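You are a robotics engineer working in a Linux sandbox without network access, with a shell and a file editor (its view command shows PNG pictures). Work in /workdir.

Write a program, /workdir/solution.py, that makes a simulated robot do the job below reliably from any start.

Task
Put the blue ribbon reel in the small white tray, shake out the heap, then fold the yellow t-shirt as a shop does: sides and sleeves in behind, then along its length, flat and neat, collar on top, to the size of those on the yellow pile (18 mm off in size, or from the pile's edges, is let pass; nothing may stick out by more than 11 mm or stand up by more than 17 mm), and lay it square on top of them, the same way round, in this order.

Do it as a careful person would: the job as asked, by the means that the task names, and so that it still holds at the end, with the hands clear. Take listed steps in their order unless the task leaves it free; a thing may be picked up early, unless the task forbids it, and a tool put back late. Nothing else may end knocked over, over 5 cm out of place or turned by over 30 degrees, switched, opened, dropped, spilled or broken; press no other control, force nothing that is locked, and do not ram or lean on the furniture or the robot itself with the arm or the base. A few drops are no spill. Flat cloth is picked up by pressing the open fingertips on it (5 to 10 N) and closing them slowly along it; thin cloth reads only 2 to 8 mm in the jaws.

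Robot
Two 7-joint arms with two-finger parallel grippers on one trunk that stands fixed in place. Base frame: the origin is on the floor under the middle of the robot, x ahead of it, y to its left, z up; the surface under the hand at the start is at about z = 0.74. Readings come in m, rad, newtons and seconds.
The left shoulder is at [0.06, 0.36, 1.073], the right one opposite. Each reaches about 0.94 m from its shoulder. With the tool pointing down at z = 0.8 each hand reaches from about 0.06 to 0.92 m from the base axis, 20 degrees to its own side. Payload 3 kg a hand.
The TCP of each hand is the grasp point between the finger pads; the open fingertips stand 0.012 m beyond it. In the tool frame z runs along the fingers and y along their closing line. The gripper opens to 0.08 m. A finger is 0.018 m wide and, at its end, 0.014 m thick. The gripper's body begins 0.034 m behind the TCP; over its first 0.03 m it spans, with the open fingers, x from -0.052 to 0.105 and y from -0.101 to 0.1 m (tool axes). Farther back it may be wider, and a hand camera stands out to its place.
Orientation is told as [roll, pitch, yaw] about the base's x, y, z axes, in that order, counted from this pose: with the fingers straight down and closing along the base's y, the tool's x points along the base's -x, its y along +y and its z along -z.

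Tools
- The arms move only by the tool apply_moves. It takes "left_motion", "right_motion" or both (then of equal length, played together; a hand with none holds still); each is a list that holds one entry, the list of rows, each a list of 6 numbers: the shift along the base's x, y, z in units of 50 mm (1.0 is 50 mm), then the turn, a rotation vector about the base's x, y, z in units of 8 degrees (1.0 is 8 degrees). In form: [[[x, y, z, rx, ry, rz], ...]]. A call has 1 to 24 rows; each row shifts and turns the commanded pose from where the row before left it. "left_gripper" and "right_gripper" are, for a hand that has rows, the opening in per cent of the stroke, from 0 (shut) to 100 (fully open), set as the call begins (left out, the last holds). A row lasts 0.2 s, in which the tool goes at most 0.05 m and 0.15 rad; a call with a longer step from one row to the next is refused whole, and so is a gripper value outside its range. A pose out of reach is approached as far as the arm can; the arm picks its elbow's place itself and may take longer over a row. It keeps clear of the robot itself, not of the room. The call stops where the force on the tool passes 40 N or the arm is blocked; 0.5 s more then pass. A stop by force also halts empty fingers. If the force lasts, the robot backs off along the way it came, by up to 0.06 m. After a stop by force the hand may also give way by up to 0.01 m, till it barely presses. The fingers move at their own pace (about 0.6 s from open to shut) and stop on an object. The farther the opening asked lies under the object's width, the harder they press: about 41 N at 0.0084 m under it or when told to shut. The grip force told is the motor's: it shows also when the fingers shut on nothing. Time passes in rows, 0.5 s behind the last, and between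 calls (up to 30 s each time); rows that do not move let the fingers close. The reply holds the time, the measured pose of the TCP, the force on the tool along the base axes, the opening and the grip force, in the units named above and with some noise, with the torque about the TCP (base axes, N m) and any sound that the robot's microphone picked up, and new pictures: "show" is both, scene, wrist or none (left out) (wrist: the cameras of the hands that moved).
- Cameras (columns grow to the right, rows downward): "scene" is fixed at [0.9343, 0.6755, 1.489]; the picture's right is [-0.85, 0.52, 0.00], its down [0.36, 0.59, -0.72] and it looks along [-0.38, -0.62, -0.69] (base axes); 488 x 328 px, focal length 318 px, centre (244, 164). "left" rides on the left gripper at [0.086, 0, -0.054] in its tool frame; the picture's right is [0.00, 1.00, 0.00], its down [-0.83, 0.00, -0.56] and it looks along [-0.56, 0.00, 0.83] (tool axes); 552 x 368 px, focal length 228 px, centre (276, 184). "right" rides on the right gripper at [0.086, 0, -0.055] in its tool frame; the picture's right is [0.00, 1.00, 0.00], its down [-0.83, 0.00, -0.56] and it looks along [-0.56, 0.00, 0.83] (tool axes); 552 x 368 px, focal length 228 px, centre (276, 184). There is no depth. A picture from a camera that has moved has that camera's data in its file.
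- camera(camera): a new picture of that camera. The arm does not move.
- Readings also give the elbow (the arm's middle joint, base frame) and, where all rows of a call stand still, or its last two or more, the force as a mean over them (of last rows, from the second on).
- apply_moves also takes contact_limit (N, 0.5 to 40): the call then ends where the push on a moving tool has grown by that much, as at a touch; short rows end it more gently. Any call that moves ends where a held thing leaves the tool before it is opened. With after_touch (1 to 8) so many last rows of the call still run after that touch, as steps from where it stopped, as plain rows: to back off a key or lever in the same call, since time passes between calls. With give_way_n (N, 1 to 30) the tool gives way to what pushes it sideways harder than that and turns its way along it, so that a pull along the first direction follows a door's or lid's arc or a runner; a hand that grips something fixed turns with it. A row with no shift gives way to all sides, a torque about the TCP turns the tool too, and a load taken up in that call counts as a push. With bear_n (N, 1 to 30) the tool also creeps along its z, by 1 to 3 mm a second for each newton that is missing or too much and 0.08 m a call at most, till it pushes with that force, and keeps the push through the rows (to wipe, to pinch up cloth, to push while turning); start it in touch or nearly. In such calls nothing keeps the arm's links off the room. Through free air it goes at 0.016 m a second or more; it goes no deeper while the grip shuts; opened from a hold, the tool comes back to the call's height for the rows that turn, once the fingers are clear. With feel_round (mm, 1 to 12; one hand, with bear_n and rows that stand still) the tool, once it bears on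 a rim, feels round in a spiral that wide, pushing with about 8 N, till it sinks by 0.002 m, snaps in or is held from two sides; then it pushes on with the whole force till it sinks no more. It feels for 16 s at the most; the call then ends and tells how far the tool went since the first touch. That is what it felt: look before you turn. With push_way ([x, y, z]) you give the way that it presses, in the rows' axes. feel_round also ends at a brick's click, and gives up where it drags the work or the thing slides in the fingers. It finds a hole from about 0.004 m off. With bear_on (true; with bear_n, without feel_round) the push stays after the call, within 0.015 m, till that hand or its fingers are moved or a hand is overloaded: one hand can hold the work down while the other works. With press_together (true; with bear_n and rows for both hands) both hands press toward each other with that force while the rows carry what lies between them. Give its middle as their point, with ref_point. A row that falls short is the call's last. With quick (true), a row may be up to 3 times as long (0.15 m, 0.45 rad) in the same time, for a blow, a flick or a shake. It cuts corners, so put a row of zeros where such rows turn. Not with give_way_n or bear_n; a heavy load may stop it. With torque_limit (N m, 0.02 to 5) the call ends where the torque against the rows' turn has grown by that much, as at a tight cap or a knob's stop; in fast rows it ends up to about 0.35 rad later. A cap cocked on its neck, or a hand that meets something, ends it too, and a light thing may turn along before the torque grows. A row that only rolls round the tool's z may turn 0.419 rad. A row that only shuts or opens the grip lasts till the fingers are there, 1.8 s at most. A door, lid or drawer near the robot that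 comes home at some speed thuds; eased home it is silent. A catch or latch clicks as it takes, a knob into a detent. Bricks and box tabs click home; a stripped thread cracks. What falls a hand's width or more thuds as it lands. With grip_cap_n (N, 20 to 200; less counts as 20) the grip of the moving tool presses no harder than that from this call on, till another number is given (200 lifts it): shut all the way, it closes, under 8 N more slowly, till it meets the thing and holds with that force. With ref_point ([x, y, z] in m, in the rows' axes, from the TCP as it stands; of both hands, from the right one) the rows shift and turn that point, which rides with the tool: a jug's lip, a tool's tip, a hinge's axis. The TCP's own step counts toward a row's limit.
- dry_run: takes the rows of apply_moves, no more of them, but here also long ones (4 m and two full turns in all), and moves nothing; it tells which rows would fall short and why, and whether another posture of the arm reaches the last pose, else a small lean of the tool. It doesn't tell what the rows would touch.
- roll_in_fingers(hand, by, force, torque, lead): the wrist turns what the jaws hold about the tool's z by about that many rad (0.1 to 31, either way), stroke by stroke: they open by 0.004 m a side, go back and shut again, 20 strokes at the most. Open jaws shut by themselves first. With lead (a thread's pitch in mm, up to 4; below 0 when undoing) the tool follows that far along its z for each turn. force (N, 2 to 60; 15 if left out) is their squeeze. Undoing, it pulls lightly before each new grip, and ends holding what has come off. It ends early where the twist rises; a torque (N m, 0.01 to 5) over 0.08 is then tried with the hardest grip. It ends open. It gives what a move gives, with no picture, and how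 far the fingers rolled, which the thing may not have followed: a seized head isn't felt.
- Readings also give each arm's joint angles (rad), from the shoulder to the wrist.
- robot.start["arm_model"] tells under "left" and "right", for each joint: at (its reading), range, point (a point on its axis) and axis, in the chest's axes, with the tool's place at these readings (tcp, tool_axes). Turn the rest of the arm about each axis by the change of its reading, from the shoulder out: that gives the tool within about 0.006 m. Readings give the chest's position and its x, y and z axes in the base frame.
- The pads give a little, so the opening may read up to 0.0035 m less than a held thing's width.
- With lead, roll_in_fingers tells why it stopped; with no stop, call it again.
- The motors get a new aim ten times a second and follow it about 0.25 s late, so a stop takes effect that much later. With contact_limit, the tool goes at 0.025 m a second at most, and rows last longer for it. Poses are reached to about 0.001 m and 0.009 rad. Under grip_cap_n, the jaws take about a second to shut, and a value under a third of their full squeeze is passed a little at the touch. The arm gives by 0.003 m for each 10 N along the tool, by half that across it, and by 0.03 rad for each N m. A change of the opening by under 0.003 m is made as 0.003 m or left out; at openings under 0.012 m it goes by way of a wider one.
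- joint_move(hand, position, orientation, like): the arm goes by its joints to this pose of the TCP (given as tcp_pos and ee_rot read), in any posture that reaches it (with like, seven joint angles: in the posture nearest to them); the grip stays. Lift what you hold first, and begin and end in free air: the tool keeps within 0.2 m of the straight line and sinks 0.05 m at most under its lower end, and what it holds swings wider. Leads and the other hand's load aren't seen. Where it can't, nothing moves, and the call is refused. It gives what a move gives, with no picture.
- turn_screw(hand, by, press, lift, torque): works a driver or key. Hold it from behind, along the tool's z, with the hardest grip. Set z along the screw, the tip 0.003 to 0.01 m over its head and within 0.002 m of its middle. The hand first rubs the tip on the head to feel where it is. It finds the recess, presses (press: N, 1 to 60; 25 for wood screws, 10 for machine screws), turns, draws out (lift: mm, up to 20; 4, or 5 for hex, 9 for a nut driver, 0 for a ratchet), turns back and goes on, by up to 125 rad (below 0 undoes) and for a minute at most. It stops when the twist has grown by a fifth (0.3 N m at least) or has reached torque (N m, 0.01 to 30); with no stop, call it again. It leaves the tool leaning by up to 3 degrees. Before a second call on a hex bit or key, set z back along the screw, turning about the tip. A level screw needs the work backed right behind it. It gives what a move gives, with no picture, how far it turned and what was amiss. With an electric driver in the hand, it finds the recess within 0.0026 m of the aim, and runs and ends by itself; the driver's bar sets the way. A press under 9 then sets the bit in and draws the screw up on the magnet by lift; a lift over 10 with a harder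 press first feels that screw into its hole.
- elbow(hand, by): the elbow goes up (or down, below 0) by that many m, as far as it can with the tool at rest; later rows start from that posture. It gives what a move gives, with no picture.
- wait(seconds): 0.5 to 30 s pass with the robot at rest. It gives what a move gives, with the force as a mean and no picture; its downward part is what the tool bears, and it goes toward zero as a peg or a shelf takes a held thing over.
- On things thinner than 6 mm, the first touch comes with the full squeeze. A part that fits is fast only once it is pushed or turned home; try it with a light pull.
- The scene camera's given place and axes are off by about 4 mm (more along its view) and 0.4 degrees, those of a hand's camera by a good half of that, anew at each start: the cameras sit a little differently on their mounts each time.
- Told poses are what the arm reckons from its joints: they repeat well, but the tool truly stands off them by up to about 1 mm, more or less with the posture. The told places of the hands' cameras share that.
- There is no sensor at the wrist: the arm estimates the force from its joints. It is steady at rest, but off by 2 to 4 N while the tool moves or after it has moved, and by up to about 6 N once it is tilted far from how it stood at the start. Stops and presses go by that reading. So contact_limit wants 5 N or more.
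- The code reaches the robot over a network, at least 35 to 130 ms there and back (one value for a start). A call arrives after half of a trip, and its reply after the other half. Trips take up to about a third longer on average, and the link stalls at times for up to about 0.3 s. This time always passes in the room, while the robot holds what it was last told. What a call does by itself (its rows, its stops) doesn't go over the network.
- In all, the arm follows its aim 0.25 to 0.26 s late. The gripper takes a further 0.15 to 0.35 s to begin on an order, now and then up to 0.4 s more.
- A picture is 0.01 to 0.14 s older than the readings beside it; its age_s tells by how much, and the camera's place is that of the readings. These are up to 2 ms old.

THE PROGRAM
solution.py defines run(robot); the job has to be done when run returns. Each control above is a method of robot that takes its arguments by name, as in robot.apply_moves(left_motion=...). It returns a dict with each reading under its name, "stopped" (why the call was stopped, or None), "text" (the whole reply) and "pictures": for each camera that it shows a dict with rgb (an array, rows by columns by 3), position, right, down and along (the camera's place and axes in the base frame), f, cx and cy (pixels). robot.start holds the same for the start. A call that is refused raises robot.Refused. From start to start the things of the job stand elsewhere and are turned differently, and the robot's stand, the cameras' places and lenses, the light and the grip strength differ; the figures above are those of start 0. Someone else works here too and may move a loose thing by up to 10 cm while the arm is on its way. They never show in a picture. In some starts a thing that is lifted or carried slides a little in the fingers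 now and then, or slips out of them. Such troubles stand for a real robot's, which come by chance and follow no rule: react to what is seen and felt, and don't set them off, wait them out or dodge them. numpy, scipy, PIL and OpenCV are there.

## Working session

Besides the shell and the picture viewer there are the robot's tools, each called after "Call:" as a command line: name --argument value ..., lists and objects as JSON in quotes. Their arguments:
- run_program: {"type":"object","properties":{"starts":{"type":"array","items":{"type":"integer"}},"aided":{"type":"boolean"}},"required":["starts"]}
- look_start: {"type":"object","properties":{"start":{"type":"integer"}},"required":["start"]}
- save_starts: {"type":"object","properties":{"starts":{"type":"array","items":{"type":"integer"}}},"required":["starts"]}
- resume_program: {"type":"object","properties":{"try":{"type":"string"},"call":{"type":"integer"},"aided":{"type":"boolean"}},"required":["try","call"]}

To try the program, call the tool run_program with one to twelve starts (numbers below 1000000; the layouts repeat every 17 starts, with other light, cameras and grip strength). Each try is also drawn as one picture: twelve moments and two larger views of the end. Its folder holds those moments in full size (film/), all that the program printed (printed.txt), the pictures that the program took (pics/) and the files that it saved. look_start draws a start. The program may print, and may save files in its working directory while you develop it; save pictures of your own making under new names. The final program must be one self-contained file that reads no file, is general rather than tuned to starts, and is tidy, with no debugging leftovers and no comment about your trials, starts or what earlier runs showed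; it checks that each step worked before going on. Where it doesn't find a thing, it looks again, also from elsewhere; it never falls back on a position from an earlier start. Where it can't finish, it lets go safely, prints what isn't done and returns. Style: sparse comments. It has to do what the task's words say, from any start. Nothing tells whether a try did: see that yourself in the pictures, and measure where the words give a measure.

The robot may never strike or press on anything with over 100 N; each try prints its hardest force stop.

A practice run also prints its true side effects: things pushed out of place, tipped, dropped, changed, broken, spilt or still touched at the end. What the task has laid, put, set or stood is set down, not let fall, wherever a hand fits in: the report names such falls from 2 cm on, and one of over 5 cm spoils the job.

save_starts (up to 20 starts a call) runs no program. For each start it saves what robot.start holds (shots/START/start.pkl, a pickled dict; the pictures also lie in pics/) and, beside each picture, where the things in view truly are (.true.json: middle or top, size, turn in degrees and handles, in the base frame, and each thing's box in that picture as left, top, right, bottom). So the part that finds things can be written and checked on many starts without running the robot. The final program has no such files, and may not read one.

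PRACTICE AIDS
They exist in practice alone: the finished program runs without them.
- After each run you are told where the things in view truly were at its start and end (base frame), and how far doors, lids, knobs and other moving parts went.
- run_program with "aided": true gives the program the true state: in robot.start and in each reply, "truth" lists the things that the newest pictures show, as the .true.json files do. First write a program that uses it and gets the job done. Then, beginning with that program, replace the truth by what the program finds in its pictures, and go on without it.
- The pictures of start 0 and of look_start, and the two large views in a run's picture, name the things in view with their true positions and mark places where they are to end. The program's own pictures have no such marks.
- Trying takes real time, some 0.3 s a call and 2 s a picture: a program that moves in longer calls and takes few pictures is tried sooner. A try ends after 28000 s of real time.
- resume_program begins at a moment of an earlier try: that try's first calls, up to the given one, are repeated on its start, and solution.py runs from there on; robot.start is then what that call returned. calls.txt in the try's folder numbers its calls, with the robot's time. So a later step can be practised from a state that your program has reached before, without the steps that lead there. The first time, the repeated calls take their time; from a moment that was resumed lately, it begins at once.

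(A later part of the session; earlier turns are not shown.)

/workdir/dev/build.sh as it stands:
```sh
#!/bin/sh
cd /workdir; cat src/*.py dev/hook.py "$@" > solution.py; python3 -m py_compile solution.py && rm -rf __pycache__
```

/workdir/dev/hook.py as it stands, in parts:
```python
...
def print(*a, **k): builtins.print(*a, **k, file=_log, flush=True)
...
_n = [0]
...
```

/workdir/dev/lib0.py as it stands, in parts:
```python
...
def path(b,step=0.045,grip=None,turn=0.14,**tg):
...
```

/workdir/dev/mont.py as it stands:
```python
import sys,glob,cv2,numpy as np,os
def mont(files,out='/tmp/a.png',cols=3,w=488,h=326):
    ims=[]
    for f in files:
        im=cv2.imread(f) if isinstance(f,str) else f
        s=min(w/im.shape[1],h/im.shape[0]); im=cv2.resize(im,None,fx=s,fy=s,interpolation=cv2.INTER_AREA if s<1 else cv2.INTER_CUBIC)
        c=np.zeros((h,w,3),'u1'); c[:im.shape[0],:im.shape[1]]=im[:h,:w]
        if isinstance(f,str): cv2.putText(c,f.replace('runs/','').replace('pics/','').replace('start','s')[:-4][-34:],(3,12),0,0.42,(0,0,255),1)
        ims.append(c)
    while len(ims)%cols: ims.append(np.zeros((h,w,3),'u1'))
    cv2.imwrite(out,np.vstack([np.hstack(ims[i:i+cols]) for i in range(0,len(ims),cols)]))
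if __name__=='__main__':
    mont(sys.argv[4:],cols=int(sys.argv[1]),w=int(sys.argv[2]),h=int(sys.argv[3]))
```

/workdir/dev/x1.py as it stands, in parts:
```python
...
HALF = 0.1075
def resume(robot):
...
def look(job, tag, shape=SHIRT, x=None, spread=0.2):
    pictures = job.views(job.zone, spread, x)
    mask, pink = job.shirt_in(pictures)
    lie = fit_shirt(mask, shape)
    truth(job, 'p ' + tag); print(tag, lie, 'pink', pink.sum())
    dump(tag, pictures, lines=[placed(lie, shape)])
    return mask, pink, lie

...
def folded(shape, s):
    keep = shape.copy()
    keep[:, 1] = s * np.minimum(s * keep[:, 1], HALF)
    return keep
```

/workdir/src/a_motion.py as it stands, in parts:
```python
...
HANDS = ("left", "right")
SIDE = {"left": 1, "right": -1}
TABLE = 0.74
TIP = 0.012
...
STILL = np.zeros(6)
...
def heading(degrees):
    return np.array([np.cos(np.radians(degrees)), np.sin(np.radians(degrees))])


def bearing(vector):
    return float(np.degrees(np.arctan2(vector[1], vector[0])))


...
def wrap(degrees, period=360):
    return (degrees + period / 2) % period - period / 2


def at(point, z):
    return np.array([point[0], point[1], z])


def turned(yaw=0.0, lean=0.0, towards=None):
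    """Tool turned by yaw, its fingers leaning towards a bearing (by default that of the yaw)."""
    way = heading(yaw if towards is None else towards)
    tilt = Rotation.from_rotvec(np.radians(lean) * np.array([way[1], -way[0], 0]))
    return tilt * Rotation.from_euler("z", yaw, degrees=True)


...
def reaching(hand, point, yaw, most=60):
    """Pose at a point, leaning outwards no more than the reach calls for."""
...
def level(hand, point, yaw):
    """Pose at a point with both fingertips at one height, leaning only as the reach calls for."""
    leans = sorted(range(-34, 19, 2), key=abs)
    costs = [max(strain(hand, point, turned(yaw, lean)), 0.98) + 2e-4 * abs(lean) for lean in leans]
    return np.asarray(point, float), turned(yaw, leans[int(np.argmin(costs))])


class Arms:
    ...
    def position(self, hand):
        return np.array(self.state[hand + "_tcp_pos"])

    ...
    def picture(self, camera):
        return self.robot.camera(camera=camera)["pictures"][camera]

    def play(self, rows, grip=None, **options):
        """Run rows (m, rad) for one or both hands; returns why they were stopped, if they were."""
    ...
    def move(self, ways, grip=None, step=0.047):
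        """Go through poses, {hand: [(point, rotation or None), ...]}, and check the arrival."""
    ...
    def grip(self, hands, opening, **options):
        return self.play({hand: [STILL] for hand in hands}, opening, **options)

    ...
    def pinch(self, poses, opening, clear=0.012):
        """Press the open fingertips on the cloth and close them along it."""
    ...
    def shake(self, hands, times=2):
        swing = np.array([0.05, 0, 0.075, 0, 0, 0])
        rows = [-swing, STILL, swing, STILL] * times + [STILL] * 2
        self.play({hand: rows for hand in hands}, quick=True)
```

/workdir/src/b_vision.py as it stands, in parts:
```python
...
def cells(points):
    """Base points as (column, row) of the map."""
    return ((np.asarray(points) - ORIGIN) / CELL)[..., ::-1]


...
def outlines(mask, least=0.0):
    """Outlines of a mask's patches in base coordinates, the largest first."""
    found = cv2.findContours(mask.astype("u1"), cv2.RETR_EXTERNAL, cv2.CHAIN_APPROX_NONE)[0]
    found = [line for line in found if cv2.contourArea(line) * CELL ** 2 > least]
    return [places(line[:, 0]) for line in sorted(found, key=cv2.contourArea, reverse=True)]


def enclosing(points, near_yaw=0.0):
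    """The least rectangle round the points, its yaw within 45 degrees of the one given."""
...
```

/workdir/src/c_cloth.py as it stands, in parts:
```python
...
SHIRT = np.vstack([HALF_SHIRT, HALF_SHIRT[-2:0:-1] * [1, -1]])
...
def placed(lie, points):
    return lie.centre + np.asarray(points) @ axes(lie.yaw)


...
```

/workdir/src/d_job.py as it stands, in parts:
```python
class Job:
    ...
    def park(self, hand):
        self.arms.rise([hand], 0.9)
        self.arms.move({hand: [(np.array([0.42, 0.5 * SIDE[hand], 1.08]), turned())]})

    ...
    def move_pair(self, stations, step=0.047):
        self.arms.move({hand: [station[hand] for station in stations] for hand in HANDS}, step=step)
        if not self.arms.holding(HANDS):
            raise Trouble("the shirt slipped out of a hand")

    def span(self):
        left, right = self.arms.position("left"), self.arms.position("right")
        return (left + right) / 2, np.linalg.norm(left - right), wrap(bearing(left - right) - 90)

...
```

View /tmp/a.png

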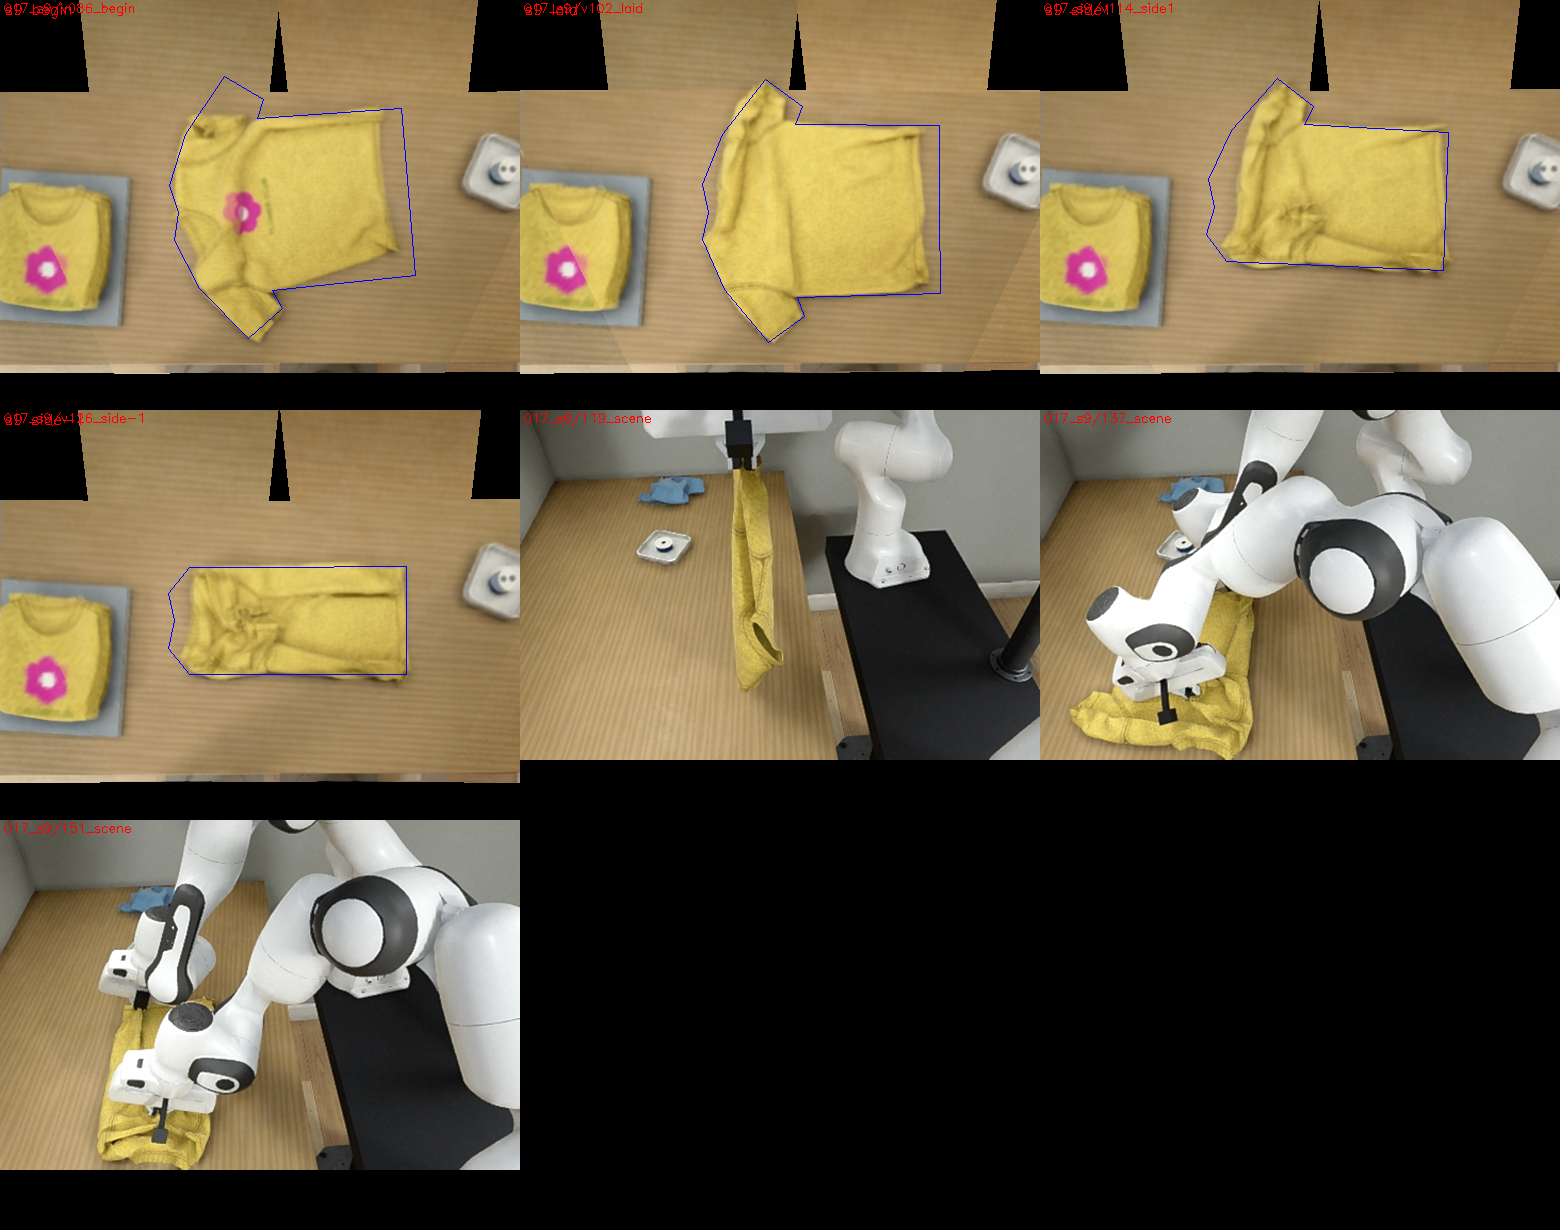

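```bash
cd /workdir; R=runs/017_start9; ls $R/pics/*.png $R/film; grep '#' $R/log.txt | cut -c1-200 | sed -n 5,50p; tail -5 $R/calls.txt | cut -c1-150; python3 - <<'EOF'
import cv2,glob,sys
sys.path.insert(0,'dev'); from mont import mont
fs=sorted(glob.glob('runs/017_start9/pics/*left.png'))[-3:]
ims=[cv2.imread(f)[40:260,100:400] for f in fs]+[cv2.imread('runs/017_start9/pics/151_scene.png')[150:,0:260]]
mont(ims,cols=2,w=750,h=550)
EOF
```

```text
runs/017_start9/pics/106_right.png
runs/017_start9/pics/109_left.png
runs/017_start9/pics/110_right.png
runs/017_start9/pics/119_scene.png
runs/017_start9/pics/128_left.png
runs/017_start9/pics/129_right.png
runs/017_start9/pics/137_scene.png
runs/017_start9/pics/142_left.png
runs/017_start9/pics/143_right.png
runs/017_start9/pics/151_scene.png
runs/017_start9/pics/156_left.png
runs/017_start9/pics/157_right.png

runs/017_start9/film:
00_0s.png
01_17s.png
02_36s.png
03_58s.png
04_76s.png
05_95s.png
06_131s.png
07_158s.png
08_190s.png
09_217s.png
10_244s.png
11_267s.png
  #88 t=178.1 {'left_gripper': 40.0, 'right_gripper': 40.0} l [0.323, 0.011, 0.768] [0, 0, -85] F[-0.2, -0.6, -0.3] g0.0320 r [0.492, -0.254, 0.768] [0, 0, 95] F[0.5, 1.4, 0.8] g0.0325  
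  #89 t=180.4 {'bear_n': 7} l [0.323, 0.011, 0.756] [0, 0, -85] F[-1.2, -0.1, 4.3] g0.0318 r [0.492, -0.255, 0.756] [0, 0, 95] F[-1.6, 1.2, 0.6] g0.0315  
  #90 t=186.0 {'bear_n': 7, 'left_gripper': 0.0, 'right_gripper': 0.0} l [0.324, 0.011, 0.756] [0, 0, -85] F[0.7, 0.4, 6.1] g0.0046 r [0.494, -0.254, 0.755] [0, 0, 95] F[-1.3, 0.6, 6.8] g0.0053  
  #91 t=190.4 {} l [0.391, 0.064, 1.296] [0, 0, -90] F[-0.3, 0.2, -1.7] g0.0042 r [0.391, -0.26, 1.206] [0, 0, 90] F[0.5, 1.2, 2.5] g0.0051  
  #92 t=193.8 {'quick': True} l [0.391, 0.063, 1.296] [0, 0, -90] F[0.7, 0.5, -2.3] g0.0042 r [0.39, -0.26, 1.206] [0, 0, 90] F[-1.4, 0.5, 0.1] g0.0051  
  #93 camera scene
  #94 t=195.2 {} l [0.26, 0.064, 1.28] [0, 0, -90] F[0.9, 0.5, -1.6] g0.0042 r [0.26, -0.261, 1.189] [0, 0, 90] F[0.9, -1.5, -1.0] g0.0051  
  #95 t=196.6 {} l [0.26, 0.064, 1.28] [0, 0, -90] F[0.3, 0.7, -0.8] g0.0042 r [0.26, -0.26, 1.189] [0, 0, 90] F[0.4, -1.1, -0.6] g0.0051  
  #96 t=201.4 {} l [0.79, 0.062, 0.774] [7, -3, -90] F[-1.0, 0.3, 0.5] g0.0043 r [0.699, -0.259, 0.773] [0, 0, 90] F[-1.4, -0.2, 2.0] g0.0051  
  #97 t=203.0 {'left_gripper': 45.0, 'right_gripper': 45.0} l [0.789, 0.062, 0.773] [8, -3, -90] F[0.3, -0.6, 0.0] g0.0363 r [0.699, -0.26, 0.772] [0, 0, 90] F[-1.9, -0.3, 1.4] g0.0362  
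  #98 t=204.4 {} l [0.81, 0.063, 0.832] [8, -3, -90] F[0.2, -0.9, -2.1] g0.0363 r [0.719, -0.26, 0.833] [0, 0, 90] F[-1.0, -0.7, 0.1] g0.0362  
  #99 t=205.9 {'left_gripper': 100.0, 'right_gripper': 100.0} l [0.81, 0.063, 0.881] [7, -3, -90] F[-0.2, -0.1, -2.3] g0.0800 r [0.719, -0.26, 0.88] [0, 0, 90] F[-0.3, 1.5, 0.0] g0.0798  
  #100 t=209.8 {'left_gripper': 100.0, 'right_gripper': 100.0} l [0.451, 0.159, 1.22] [0, 10, 0] F[-1.7, 0.8, 0.0] g0.0800 r [0.451, -0.24, 1.219] [1, 10, 0] F[-0.1, -0.8, -0.3] g0.0798  
  #101 camera left
  #102 camera right
  #103 t=214.2 {'left_gripper': 40.0, 'right_gripper': 40.0} l [0.319, 0.016, 0.98] [0, 0, -89] F[0.3, 0.6, -1.8] g0.0322 r [0.433, -0.276, 0.98] [0, 0, 91] F[-0.5, -2.2, -2.2] g0.0322  
  #104 t=216.8 {'left_gripper': 40.0, 'right_gripper': 40.0} l [0.32, 0.014, 0.768] [0, 0, -90] F[0.7, 0.7, 0.2] g0.0322 r [0.432, -0.275, 0.768] [0, 0, 91] F[0.5, -1.0, 0.1] g0.0322  
  #105 t=218.6 {'bear_n': 7} l [0.32, 0.014, 0.755] [0, 0, -90] F[0.4, 0.2, 2.3] g0.0322 r [0.432, -0.274, 0.759] [0, 0, 91] F[-1.2, 1.1, 0.5] g0.0322  
  #106 t=224.3 {'bear_n': 7, 'left_gripper': 0.0, 'right_gripper': 0.0} l [0.32, 0.014, 0.755] [0, 0, -90] F[1.5, -0.5, 7.0] g0.0022 r [0.432, -0.275, 0.756] [0, 0, 91] F[-2.0, -0.9, 7.3] g0.0043  
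  #107 t=228.3 {} l [0.566, 0.017, 0.767] [-20, 0, -89] F[-1.9, -0.3, 0.4] g0.0022 r [0.461, -0.275, 0.769] [20, 0, 91] F[-0.2, 0.3, -0.4] g0.0040  
  #108 camera scene
  #109 t=234.0 {'left_gripper': 40.0, 'right_gripper': 40.0} l [0.566, 0.017, 0.767] [-20, 0, -89] F[-2.0, -0.5, 0.2] g0.0322 r [0.461, -0.275, 0.769] [20, 0, 91] F[-0.2, 0.8, -0.6] g0.0320  
  #110 t=235.4 {} l [0.586, 0.016, 0.827] [-20, 0, -89] F[-1.7, -0.8, -1.8] g0.0322 r [0.481, -0.275, 0.829] [20, 0, 91] F[-1.6, 1.2, 0.2] g0.0320  
  #111 t=237.0 {'left_gripper': 100.0, 'right_gripper': 100.0} l [0.586, 0.016, 0.88] [-20, 0, -89] F[0.1, 0.5, -0.4] g0.0798 r [0.48, -0.275, 0.88] [20, 0, 91] F[-0.2, -0.9, -0.2] g0.0797  
  #112 t=240.0 {'left_gripper': 100.0, 'right_gripper': 100.0} l [0.449, 0.16, 1.22] [0, 10, 0] F[0.4, -1.4, -1.5] g0.0798 r [0.451, -0.24, 1.22] [0, 10, 0] F[-1.1, 0.4, 1.2] g0.0797  
  #113 camera left
  #114 camera right
  #115 t=244.4 {'left_gripper': 40.0, 'right_gripper': 40.0} l [0.79, 0.031, 0.979] [0, -18, -92] F[-0.5, 0.8, -1.7] g0.0322 r [0.706, -0.263, 0.98] [0, 0, 89] F[-0.3, -0.9, 1.3] g0.0317  
  #116 t=247.1 {'left_gripper': 40.0, 'right_gripper': 40.0} l [0.79, 0.036, 0.768] [0, -18, -92] F[0.9, 0.2, -0.4] g0.0322 r [0.707, -0.263, 0.768] [0, 0, 88] F[-0.5, 0.3, -0.3] g0.0317  
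  #117 t=248.9 {'bear_n': 7} l [0.79, 0.032, 0.758] [0, -18, -92] F[-0.3, 2.3, 4.4] g0.0323 r [0.707, -0.263, 0.755] [0, 0, 88] F[0.0, -0.5, 2.0] g0.0317  
  #118 t=254.5 {'bear_n': 7, 'left_gripper': 0.0, 'right_gripper': 0.0} l [0.79, 0.031, 0.758] [0, -18, -92] F[-0.9, 1.0, 7.2] g0.0043 r [0.707, -0.262, 0.755] [0, 0, 88] F[-1.4, -1.2, 7.0] g0.0051  
  #119 t=258.9 {} l [0.55, 0.038, 0.764] [20, 0, -92] F[0.0, 0.4, -1.2] g0.0042 r [0.618, -0.261, 0.766] [-20, 0, 88] F[0.7, -1.4, 1.4] g0.0046  
  #120 camera scene
  #121 t=260.2 {'left_gripper': 40.0, 'right_gripper': 40.0} l [0.55, 0.038, 0.766] [20, 0, -92] F[1.1, 0.5, 1.5] g0.0317 r [0.617, -0.261, 0.767] [-20, 0, 88] F[-0.6, -0.3, -0.1] g0.0317  
  #122 t=261.6 {} l [0.529, 0.039, 0.825] [20, 0, -92] F[0.9, -0.8, -1.6] g0.0322 r [0.597, -0.261, 0.827] [-20, 0, 88] F[-1.2, -0.6, 0.9] g0.0317  
  #123 t=263.3 {'left_gripper': 100.0, 'right_gripper': 100.0} l [0.529, 0.038, 0.88] [20, 0, -92] F[0.6, 2.3, -1.8] g0.0798 r [0.597, -0.26, 0.88] [-20, 0, 89] F[-1.2, 0.7, 1.0] g0.0800  
  #124 t=266.4 {'left_gripper': 100.0, 'right_gripper': 100.0} l [0.45, 0.159, 1.22] [0, 10, 0] F[-2.0, 0.1, -0.4] g0.0798 r [0.449, -0.24, 1.22] [0, 10, 0] F[-1.9, 0.0, 0.8] g0.0800  
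  #125 camera left
  #126 camera right
122 261.6 s apply_moves
123 263.3 s apply_moves
124 266.4 s apply_moves
125 266.5 s camera
126 266.6 s camera
```

View /tmp/a.png

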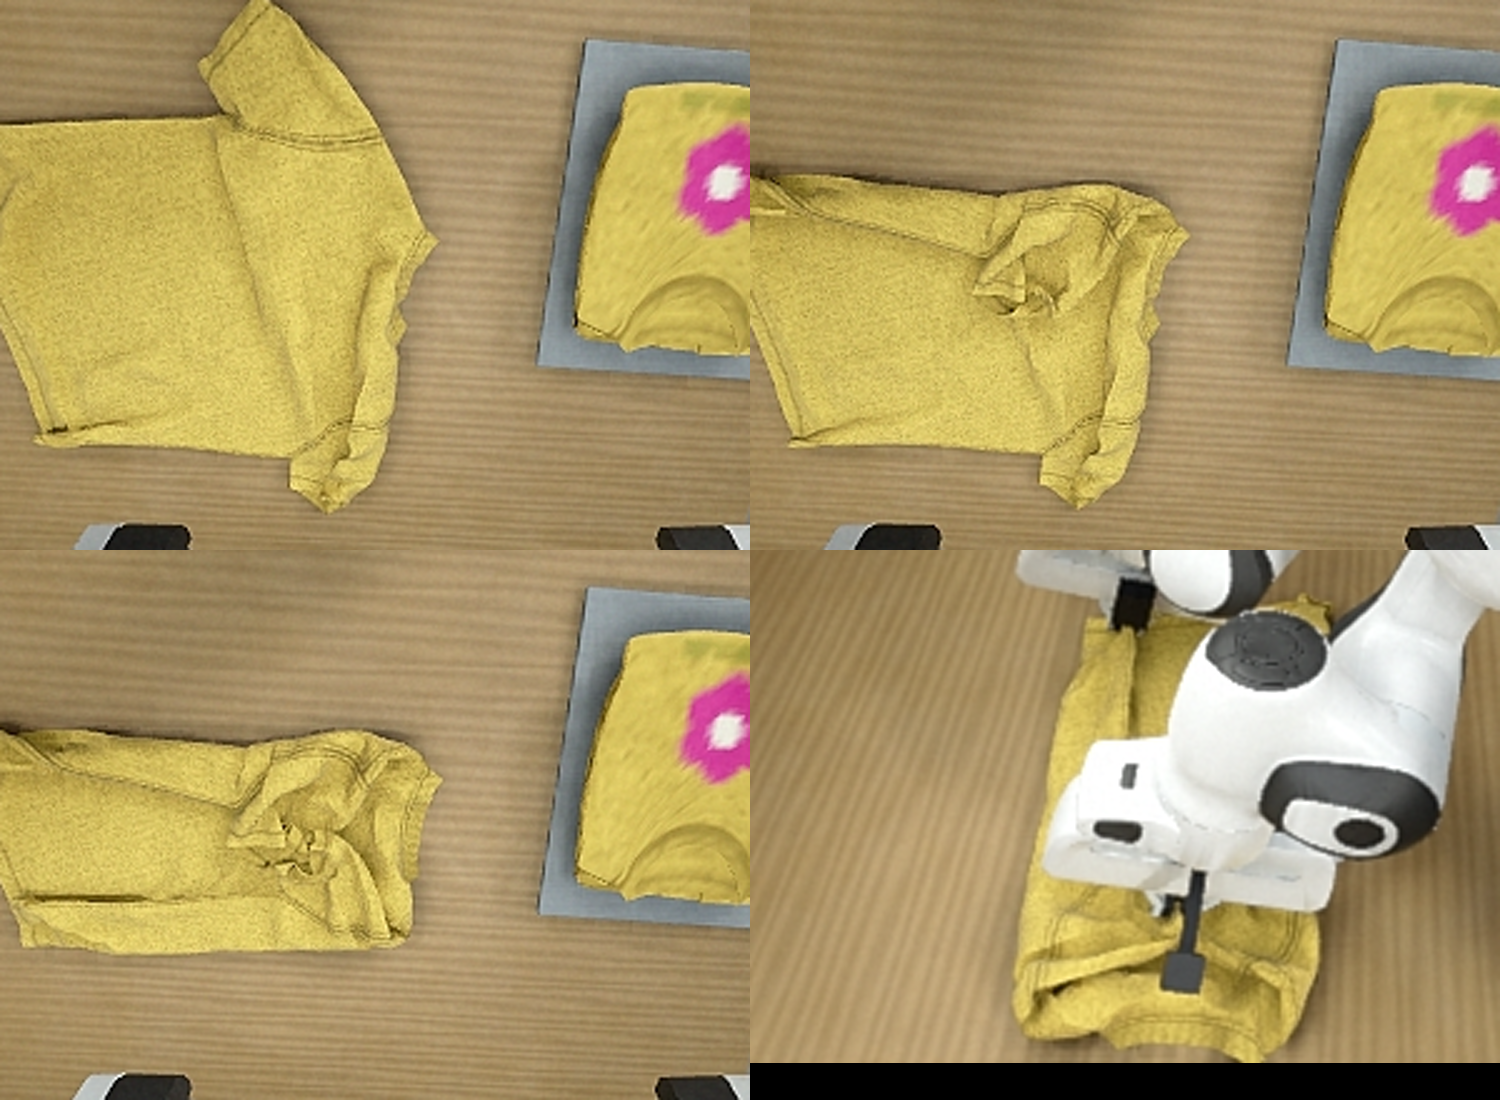

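View /workdir/runs/017_start9/film.png

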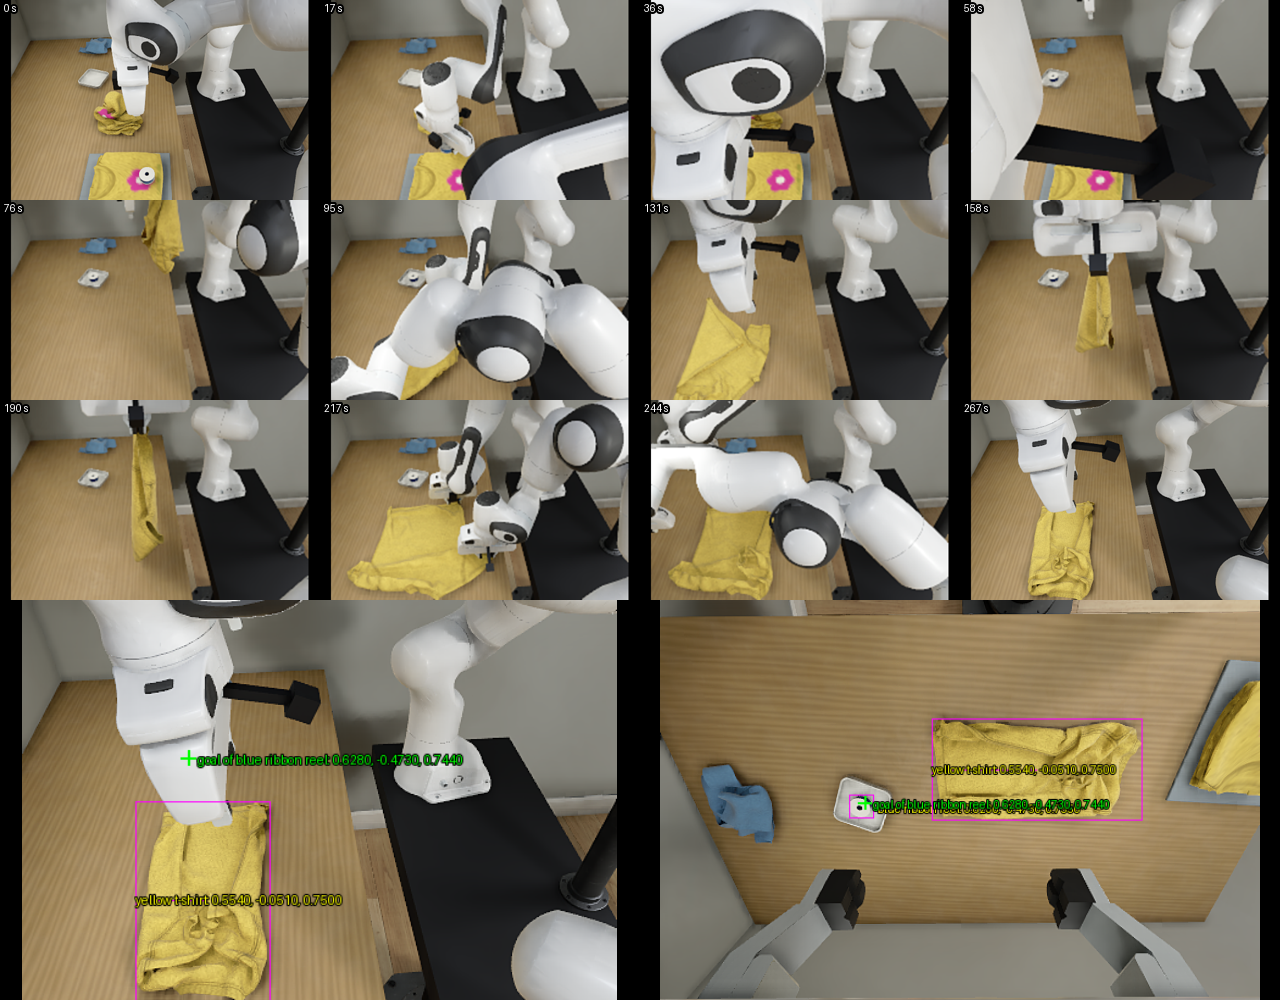

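```bash
cd /workdir; cat > dev/x2.py <<'EOF'
def on_edge(mask, point, way, inset):
    """last cloth along `way` through point"""
    ts = np.arange(-0.08, 0.08, 0.001)
    pts = point + ts[:, None] * way
    c, r = np.round(cells(pts)).astype(int).T
    inside = mask[r, c]
    return pts[np.flatnonzero(inside).max()] - inset * way

def line_spots(mask, lie, s, b=HALF):
    up = heading(lie.yaw)
    return [on_edge(mask, placed(lie, [0.216, s * b]), up, 0.018), on_edge(mask, placed(lie, [-0.2375, s * b]), -up, 0.018)]

def take_line(job, spots, opening=45):
    spots = sorted(spots, key=lambda p: -p[1])
    skew = wrap(bearing(spots[0] - spots[1]) - 90)
    poses = {h: level(h, at(p, TABLE + TIP), skew - 90 * SIDE[h]) for h, p in zip(HANDS, spots)}
    job.arms.move({h: [(at(p, 0.95), r)] for h, (p, r) in poses.items()}, opening)
    job.arms.pinch(poses, opening, clear=0.016)

def bar(middle, width, angle=0.0, lean=None, towards=0, vee=0):
    out = {}
    for h in HANDS:
        p = middle + at(heading(angle + 90), 0) * SIDE[h] * width / 2
        yaw = angle - 90 * SIDE[h]
        out[h] = reaching(h, p, yaw) if lean is None else (p, turned(0, lean, towards) * turned(yaw, vee))
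    return out

def hang_line(job, x, width):
    middle, w0, angle = job.span()
    top = np.array([x, job.zone, 1.17])
    job.move_pair([bar(at(middle + (top - middle) * part, z), w0 + (width - w0) * part, angle * (1 - part))
                   for part, z in ((0, 0.85), (0.3, 0.98), (0.65, 1.09), (1, top[2]))])
    job.arms.shake(HANDS)

def lay_line(job, width, end, way):
    first = max(0.26, end - way * 0.41)
    y = job.zone
    job.move_pair([bar(np.array([first, y, 1.135]), width)], 0.035)
    job.arms.play({h: [STILL] * 4 for h in HANDS})
    low = end - way * 0.04
    sts = [bar(np.array([first + (low - first) * p, y, 1.135 + (0.785 - 1.135) * p]), width) for p in (0.33, 0.67)]
    sts += [bar(np.array([low, y, 0.785]), width, 0, 12, 90 + 90 * way), bar(np.array([end, y, 0.77]), width, 0, 22, 90 + 90 * way)]
    job.move_pair(sts, 0.035)

def stroke_off(job, way, opening=30):
    arms = job.arms
    arms.grip(HANDS, opening)
    arms.move({h: [(arms.position(h) + at(way * 0.04, 0.0), None), (arms.position(h) + at(way * 0.055, 0.06), None)] for h in HANDS}, step=0.02)

def tuck(job, inward):
    middle, width, angle = job.span()
    def st(d, z, lean=0): return bar(at(middle[:2] + inward * d, z), width + 0.004, angle, lean, bearing(inward))
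    job.move_pair([st(0.01, 0.79), st(0.08, 0.875), st(0.15, 0.915), st(0.19, 0.915)], 0.03)
    job.arms.picture('scene')
    job.move_pair([st(0.17, 0.89), st(0.10, 0.83, 6), st(0.04, 0.785, 15), st(0.005, 0.771, 22)], 0.025)
    stroke_off(job, -inward)

def strip_box(mask, yaw):
    return enclosing(outlines(mask)[0], yaw)
EOF
cat > dev/e18.py <<'EOF'
def run(robot):
    job = resume(robot); arms = job.arms; _n[0] += 82
    try:
        mask, pink, lie = look(job, 'begin')
        s = -1 if heading(lie.yaw + 90)[0] > 0 else 1
        spots = line_spots(mask, lie, s); print(spots)
        take_line(job, spots)
        hang_line(job, 0.5, 0.42); arms.picture('scene')
        lay_line(job, 0.42, 0.40, -1)
        stroke_off(job, np.array([-1.0, 0]))
        shape = folded(SHIRT, s)
        mask, pink, lie = look(job, 'side1', shape)
        spots = line_spots(mask, lie, -s); print(spots)
        take_line(job, spots)
        tuck(job, s * heading(lie.yaw + 90))
        shape = folded(shape, -s)
        mask, pink, lie2 = look(job, 'side2', shape)
        box = strip_box(mask, lie.yaw); print(box)
        collar = 1 if heading(box.yaw)[1] > 0 else -1
        angle = wrap(box.yaw)
        poses = bar(at(box.centre, TABLE + TIP), 0.175, angle, 0, 0, 10)
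        arms.move({h: [(at(p + (p - at(box.centre, p[2])) * 0.8, 1.0), turned(angle / 2 - 90 * SIDE[h])), (at(p, 0.9), r)] for h, (p, r) in poses.items()}, 60)
        arms.pinch(poses, 60, clear=0.025)
        job.move_pair([bar(at(box.centre, z), 0.178, angle, 0, 0, 10) for z in (0.85, 1.02)], 0.03)
        arms.picture('scene')
        job.move_pair([bar(np.array([0.6, job.zone, 1.02]) * p + (1 - p) * at(box.centre, 1.02), 0.178, angle * (1 - p), 0, 0, 10) for p in (0.33, 0.67, 1)], 0.03)
        arms.picture('scene')
        job.move_pair([bar(np.array([x, job.zone, z]), 0.178, 0, lean, 0, 10) for x, z, lean in ((0.67, 1.0, 0), (0.64, 0.97, 0), (0.52, 0.86, 5), (0.43, 0.795, 15), (0.40, 0.782, 25))], 0.025)
        arms.picture('scene')
        stroke_off(job, np.array([-1.0, 0]), 45)
        look(job, 'packet', shape)
        job.park('left')
        arms.move({'right': [(np.array([0.62, job.zone, 0.92]), turned(0, 0))]}); arms.picture('right'); arms.picture('scene')
    except Trouble as t:
        print('TROUBLE', t); arms.picture('scene')
EOF
dev/build.sh dev/x1.py dev/x2.py dev/e18.py
```

```text
(no output)
```

Call:
resume_program --try "015_start9" --call 82 --aided true

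```text
start 9: the program ran to its end; ended at 210 s after 19 calls; force stops 0; side effects: tee board was pushed out of place; picture: runs/018_start9/film.png
truly, at the start (base frame, m): blue ribbon reel middle [0.393, 0.111, 0.8], turned -94.0 degrees; small white tray top [0.628, -0.473, 0.744], turned -113.0 degrees; yellow t-shirt middle [0.504, -0.203, 0.776], its own corners (two of the hem, then the upper outer ends) [[0.431, -0.199, 0.743], [0.516, -0.181, 0.76], [0.52, -0.304, 0.741], [0.45, -0.126, 0.741]], the middle of its top edge [0.597, -0.251, 0.742], 17% lying open; folded yellow t-shirt middle [0.459, 0.105, 0.779], turned -94.0 degrees; grey pile mat middle [0.463, 0.105, 0.744], turned -94.0 degrees; small white tray middle [0.628, -0.473, 0.75], turned -113.0 degrees; blue linen napkin middle [0.627, -0.76, 0.76], its own corners [[0.615, -0.762, 0.741], [0.555, -0.816, 0.741], [0.644, -0.792, 0.787], [0.743, -0.737, 0.741]], 16% lying open
truly, at the end (base frame, m): blue ribbon reel middle [0.629, -0.476, 0.755], turned -156.0 degrees; small white tray top [0.628, -0.473, 0.744], turned -113.0 degrees; yellow t-shirt middle [0.532, 0.012, 0.746], its own corners (two of the hem, then the upper outer ends) [[0.404, -0.27, 0.746], [0.725, -0.197, 0.755], [0.72, 0.172, 0.759], [0.529, 0.097, 0.741]], the middle of its top edge [0.45, 0.192, 0.744], 78% lying open; folded yellow t-shirt middle [0.479, 0.396, 0.779], turned -93.0 degrees; folded yellow t-shirt middle [0.485, 0.395, 0.758], turned -95.0 degrees; grey pile mat middle [0.483, 0.396, 0.744], turned -94.0 degrees; small white tray middle [0.628, -0.473, 0.75], turned -113.0 degrees
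```

```bash
cd /workdir; R=$(ls -d runs/* | tail -1); echo $R; grep -v '#' $R/log.txt | cut -c1-420; grep "_gripper': 0.0" $R/log.txt | cut -c1-220; python3 dev/mont.py 3 520 380 $R/v*.png $R/pics/*scene.png $(ls $R/pics/*right.png | tail -1)
```

```text
runs/018_start9
TRUE p begin yellow t-shirt {'own_corners': [[0.482, -0.274, 0.751], [0.745, -0.242, 0.751], [0.715, 0.115, 0.757], [0.304, 0.016, 0.741]], 'neck': [0.496, 0.14, 0.742], 'lies_open': 0.77, 'top_z': 0.783, 'centre': [0.566, -0.027, 0.748], 'corners': [[0.306, 0.026, 0.749], [0.473, -0.27, 0.756], [0.76, -0.236, 0.746], [0.732, 0.141, 0.759]]} real 3
begin Lie(centre=array([ 0.5740258, -0.0609836]), yaw=np.float64(95.045336493494), match=np.float64(0.494949494949495), overlap=np.float64(0.8068499427262313)) pink 594
[array([0.45128829, 0.10687274]), array([ 0.48351976, -0.25820722])]
TROUBLE the left hand did not arrive
  #90 t=185.5 {'bear_n': 7, 'left_gripper': 0.0, 'right_gripper': 0.0} l [0.451, 0.106, 0.756] [0, 0, -85] F[-1.0, 0.7, 7.4] g0.0083 r [0.483, -0.259, 0.755] [0, 0, 95] F[-2.8, 0.1, 6.8] g0.0026  
```

View /tmp/a.png

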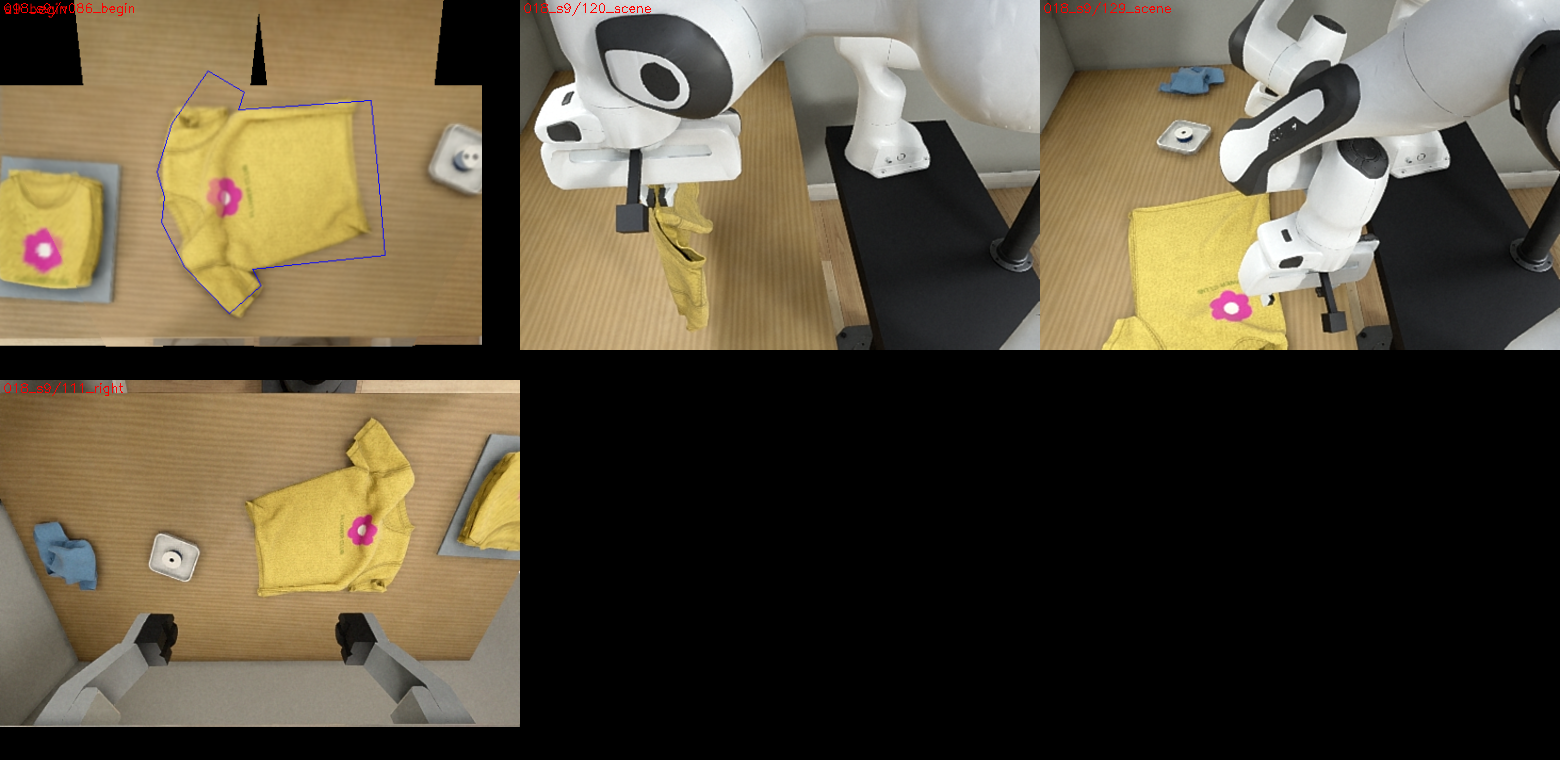

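```bash
cd /workdir; R=runs/018_start9; tail -9 $R/log.txt | cut -c1-420; python3 dev/mont.py 2 750 500 $R/film/1[01]*.png $R/pics/120_scene.png $R/pics/129_scene.png
```

```text
  #94 t=193.7 {} l [0.81, 0.17, 1.136] [13, -3, -90] F[-0.2, -0.2, -2.1] g0.0045 r [0.81, -0.25, 1.135] [-10, -1, 90] F[-1.8, -0.3, 0.5] g0.0026  
  #95 t=195.1 {} l [0.81, 0.17, 1.135] [13, -3, -90] F[0.1, 0.4, -2.9] g0.0045 r [0.811, -0.25, 1.135] [-10, -1, 90] F[0.9, -2.0, -0.8] g0.0026  
  #96 t=199.8 {} l [0.4, 0.17, 0.771] [22, 0, -90] F[-0.6, 0.9, -2.0] g0.0045 r [0.399, -0.25, 0.77] [-22, 0, 90] F[0.0, -2.2, 0.4] g0.0026  
  #97 t=205.5 {'left_gripper': 30.0, 'right_gripper': 30.0} l [0.4, 0.17, 0.771] [22, 0, -90] F[-0.7, 1.2, -2.0] g0.0243 r [0.399, -0.25, 0.77] [-22, 0, 90] F[-0.3, -1.5, -0.5] g0.0245  
  #98 t=207.3 {} l [0.344, 0.17, 0.83] [22, 0, -90] F[0.1, 0.2, -1.9] g0.0243 r [0.344, -0.25, 0.83] [-22, 0, 90] F[-0.6, -0.5, 0.6] g0.0245  
  #99 t=208.7 {'left_gripper': 100.0, 'right_gripper': 100.0} l [0.345, 0.17, 0.88] [22, 0, -90] F[0.1, 0.1, -2.8] g0.0798 r [0.344, -0.25, 0.88] [-22, 0, 90] F[0.6, -0.4, 1.3] g0.0798  
  #100 t=209.9 {'left_gripper': 100.0, 'right_gripper': 100.0} l [0.362, 0.168, 0.936] [18, -1, -75] F[-0.5, 0.9, -1.0] g0.0798 r [0.357, -0.248, 0.916] [-19, -1, 80] F[-1.0, -2.0, -0.7] g0.0798  right hand out of reach, approached as far as the arm can: row 2 (row 2: joint 1, 7 at its end (1 is at the shoulder); short by 0.021 m and 0.087 rad)
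TROUBLE the left hand did not arrive
  #101 camera scene
```

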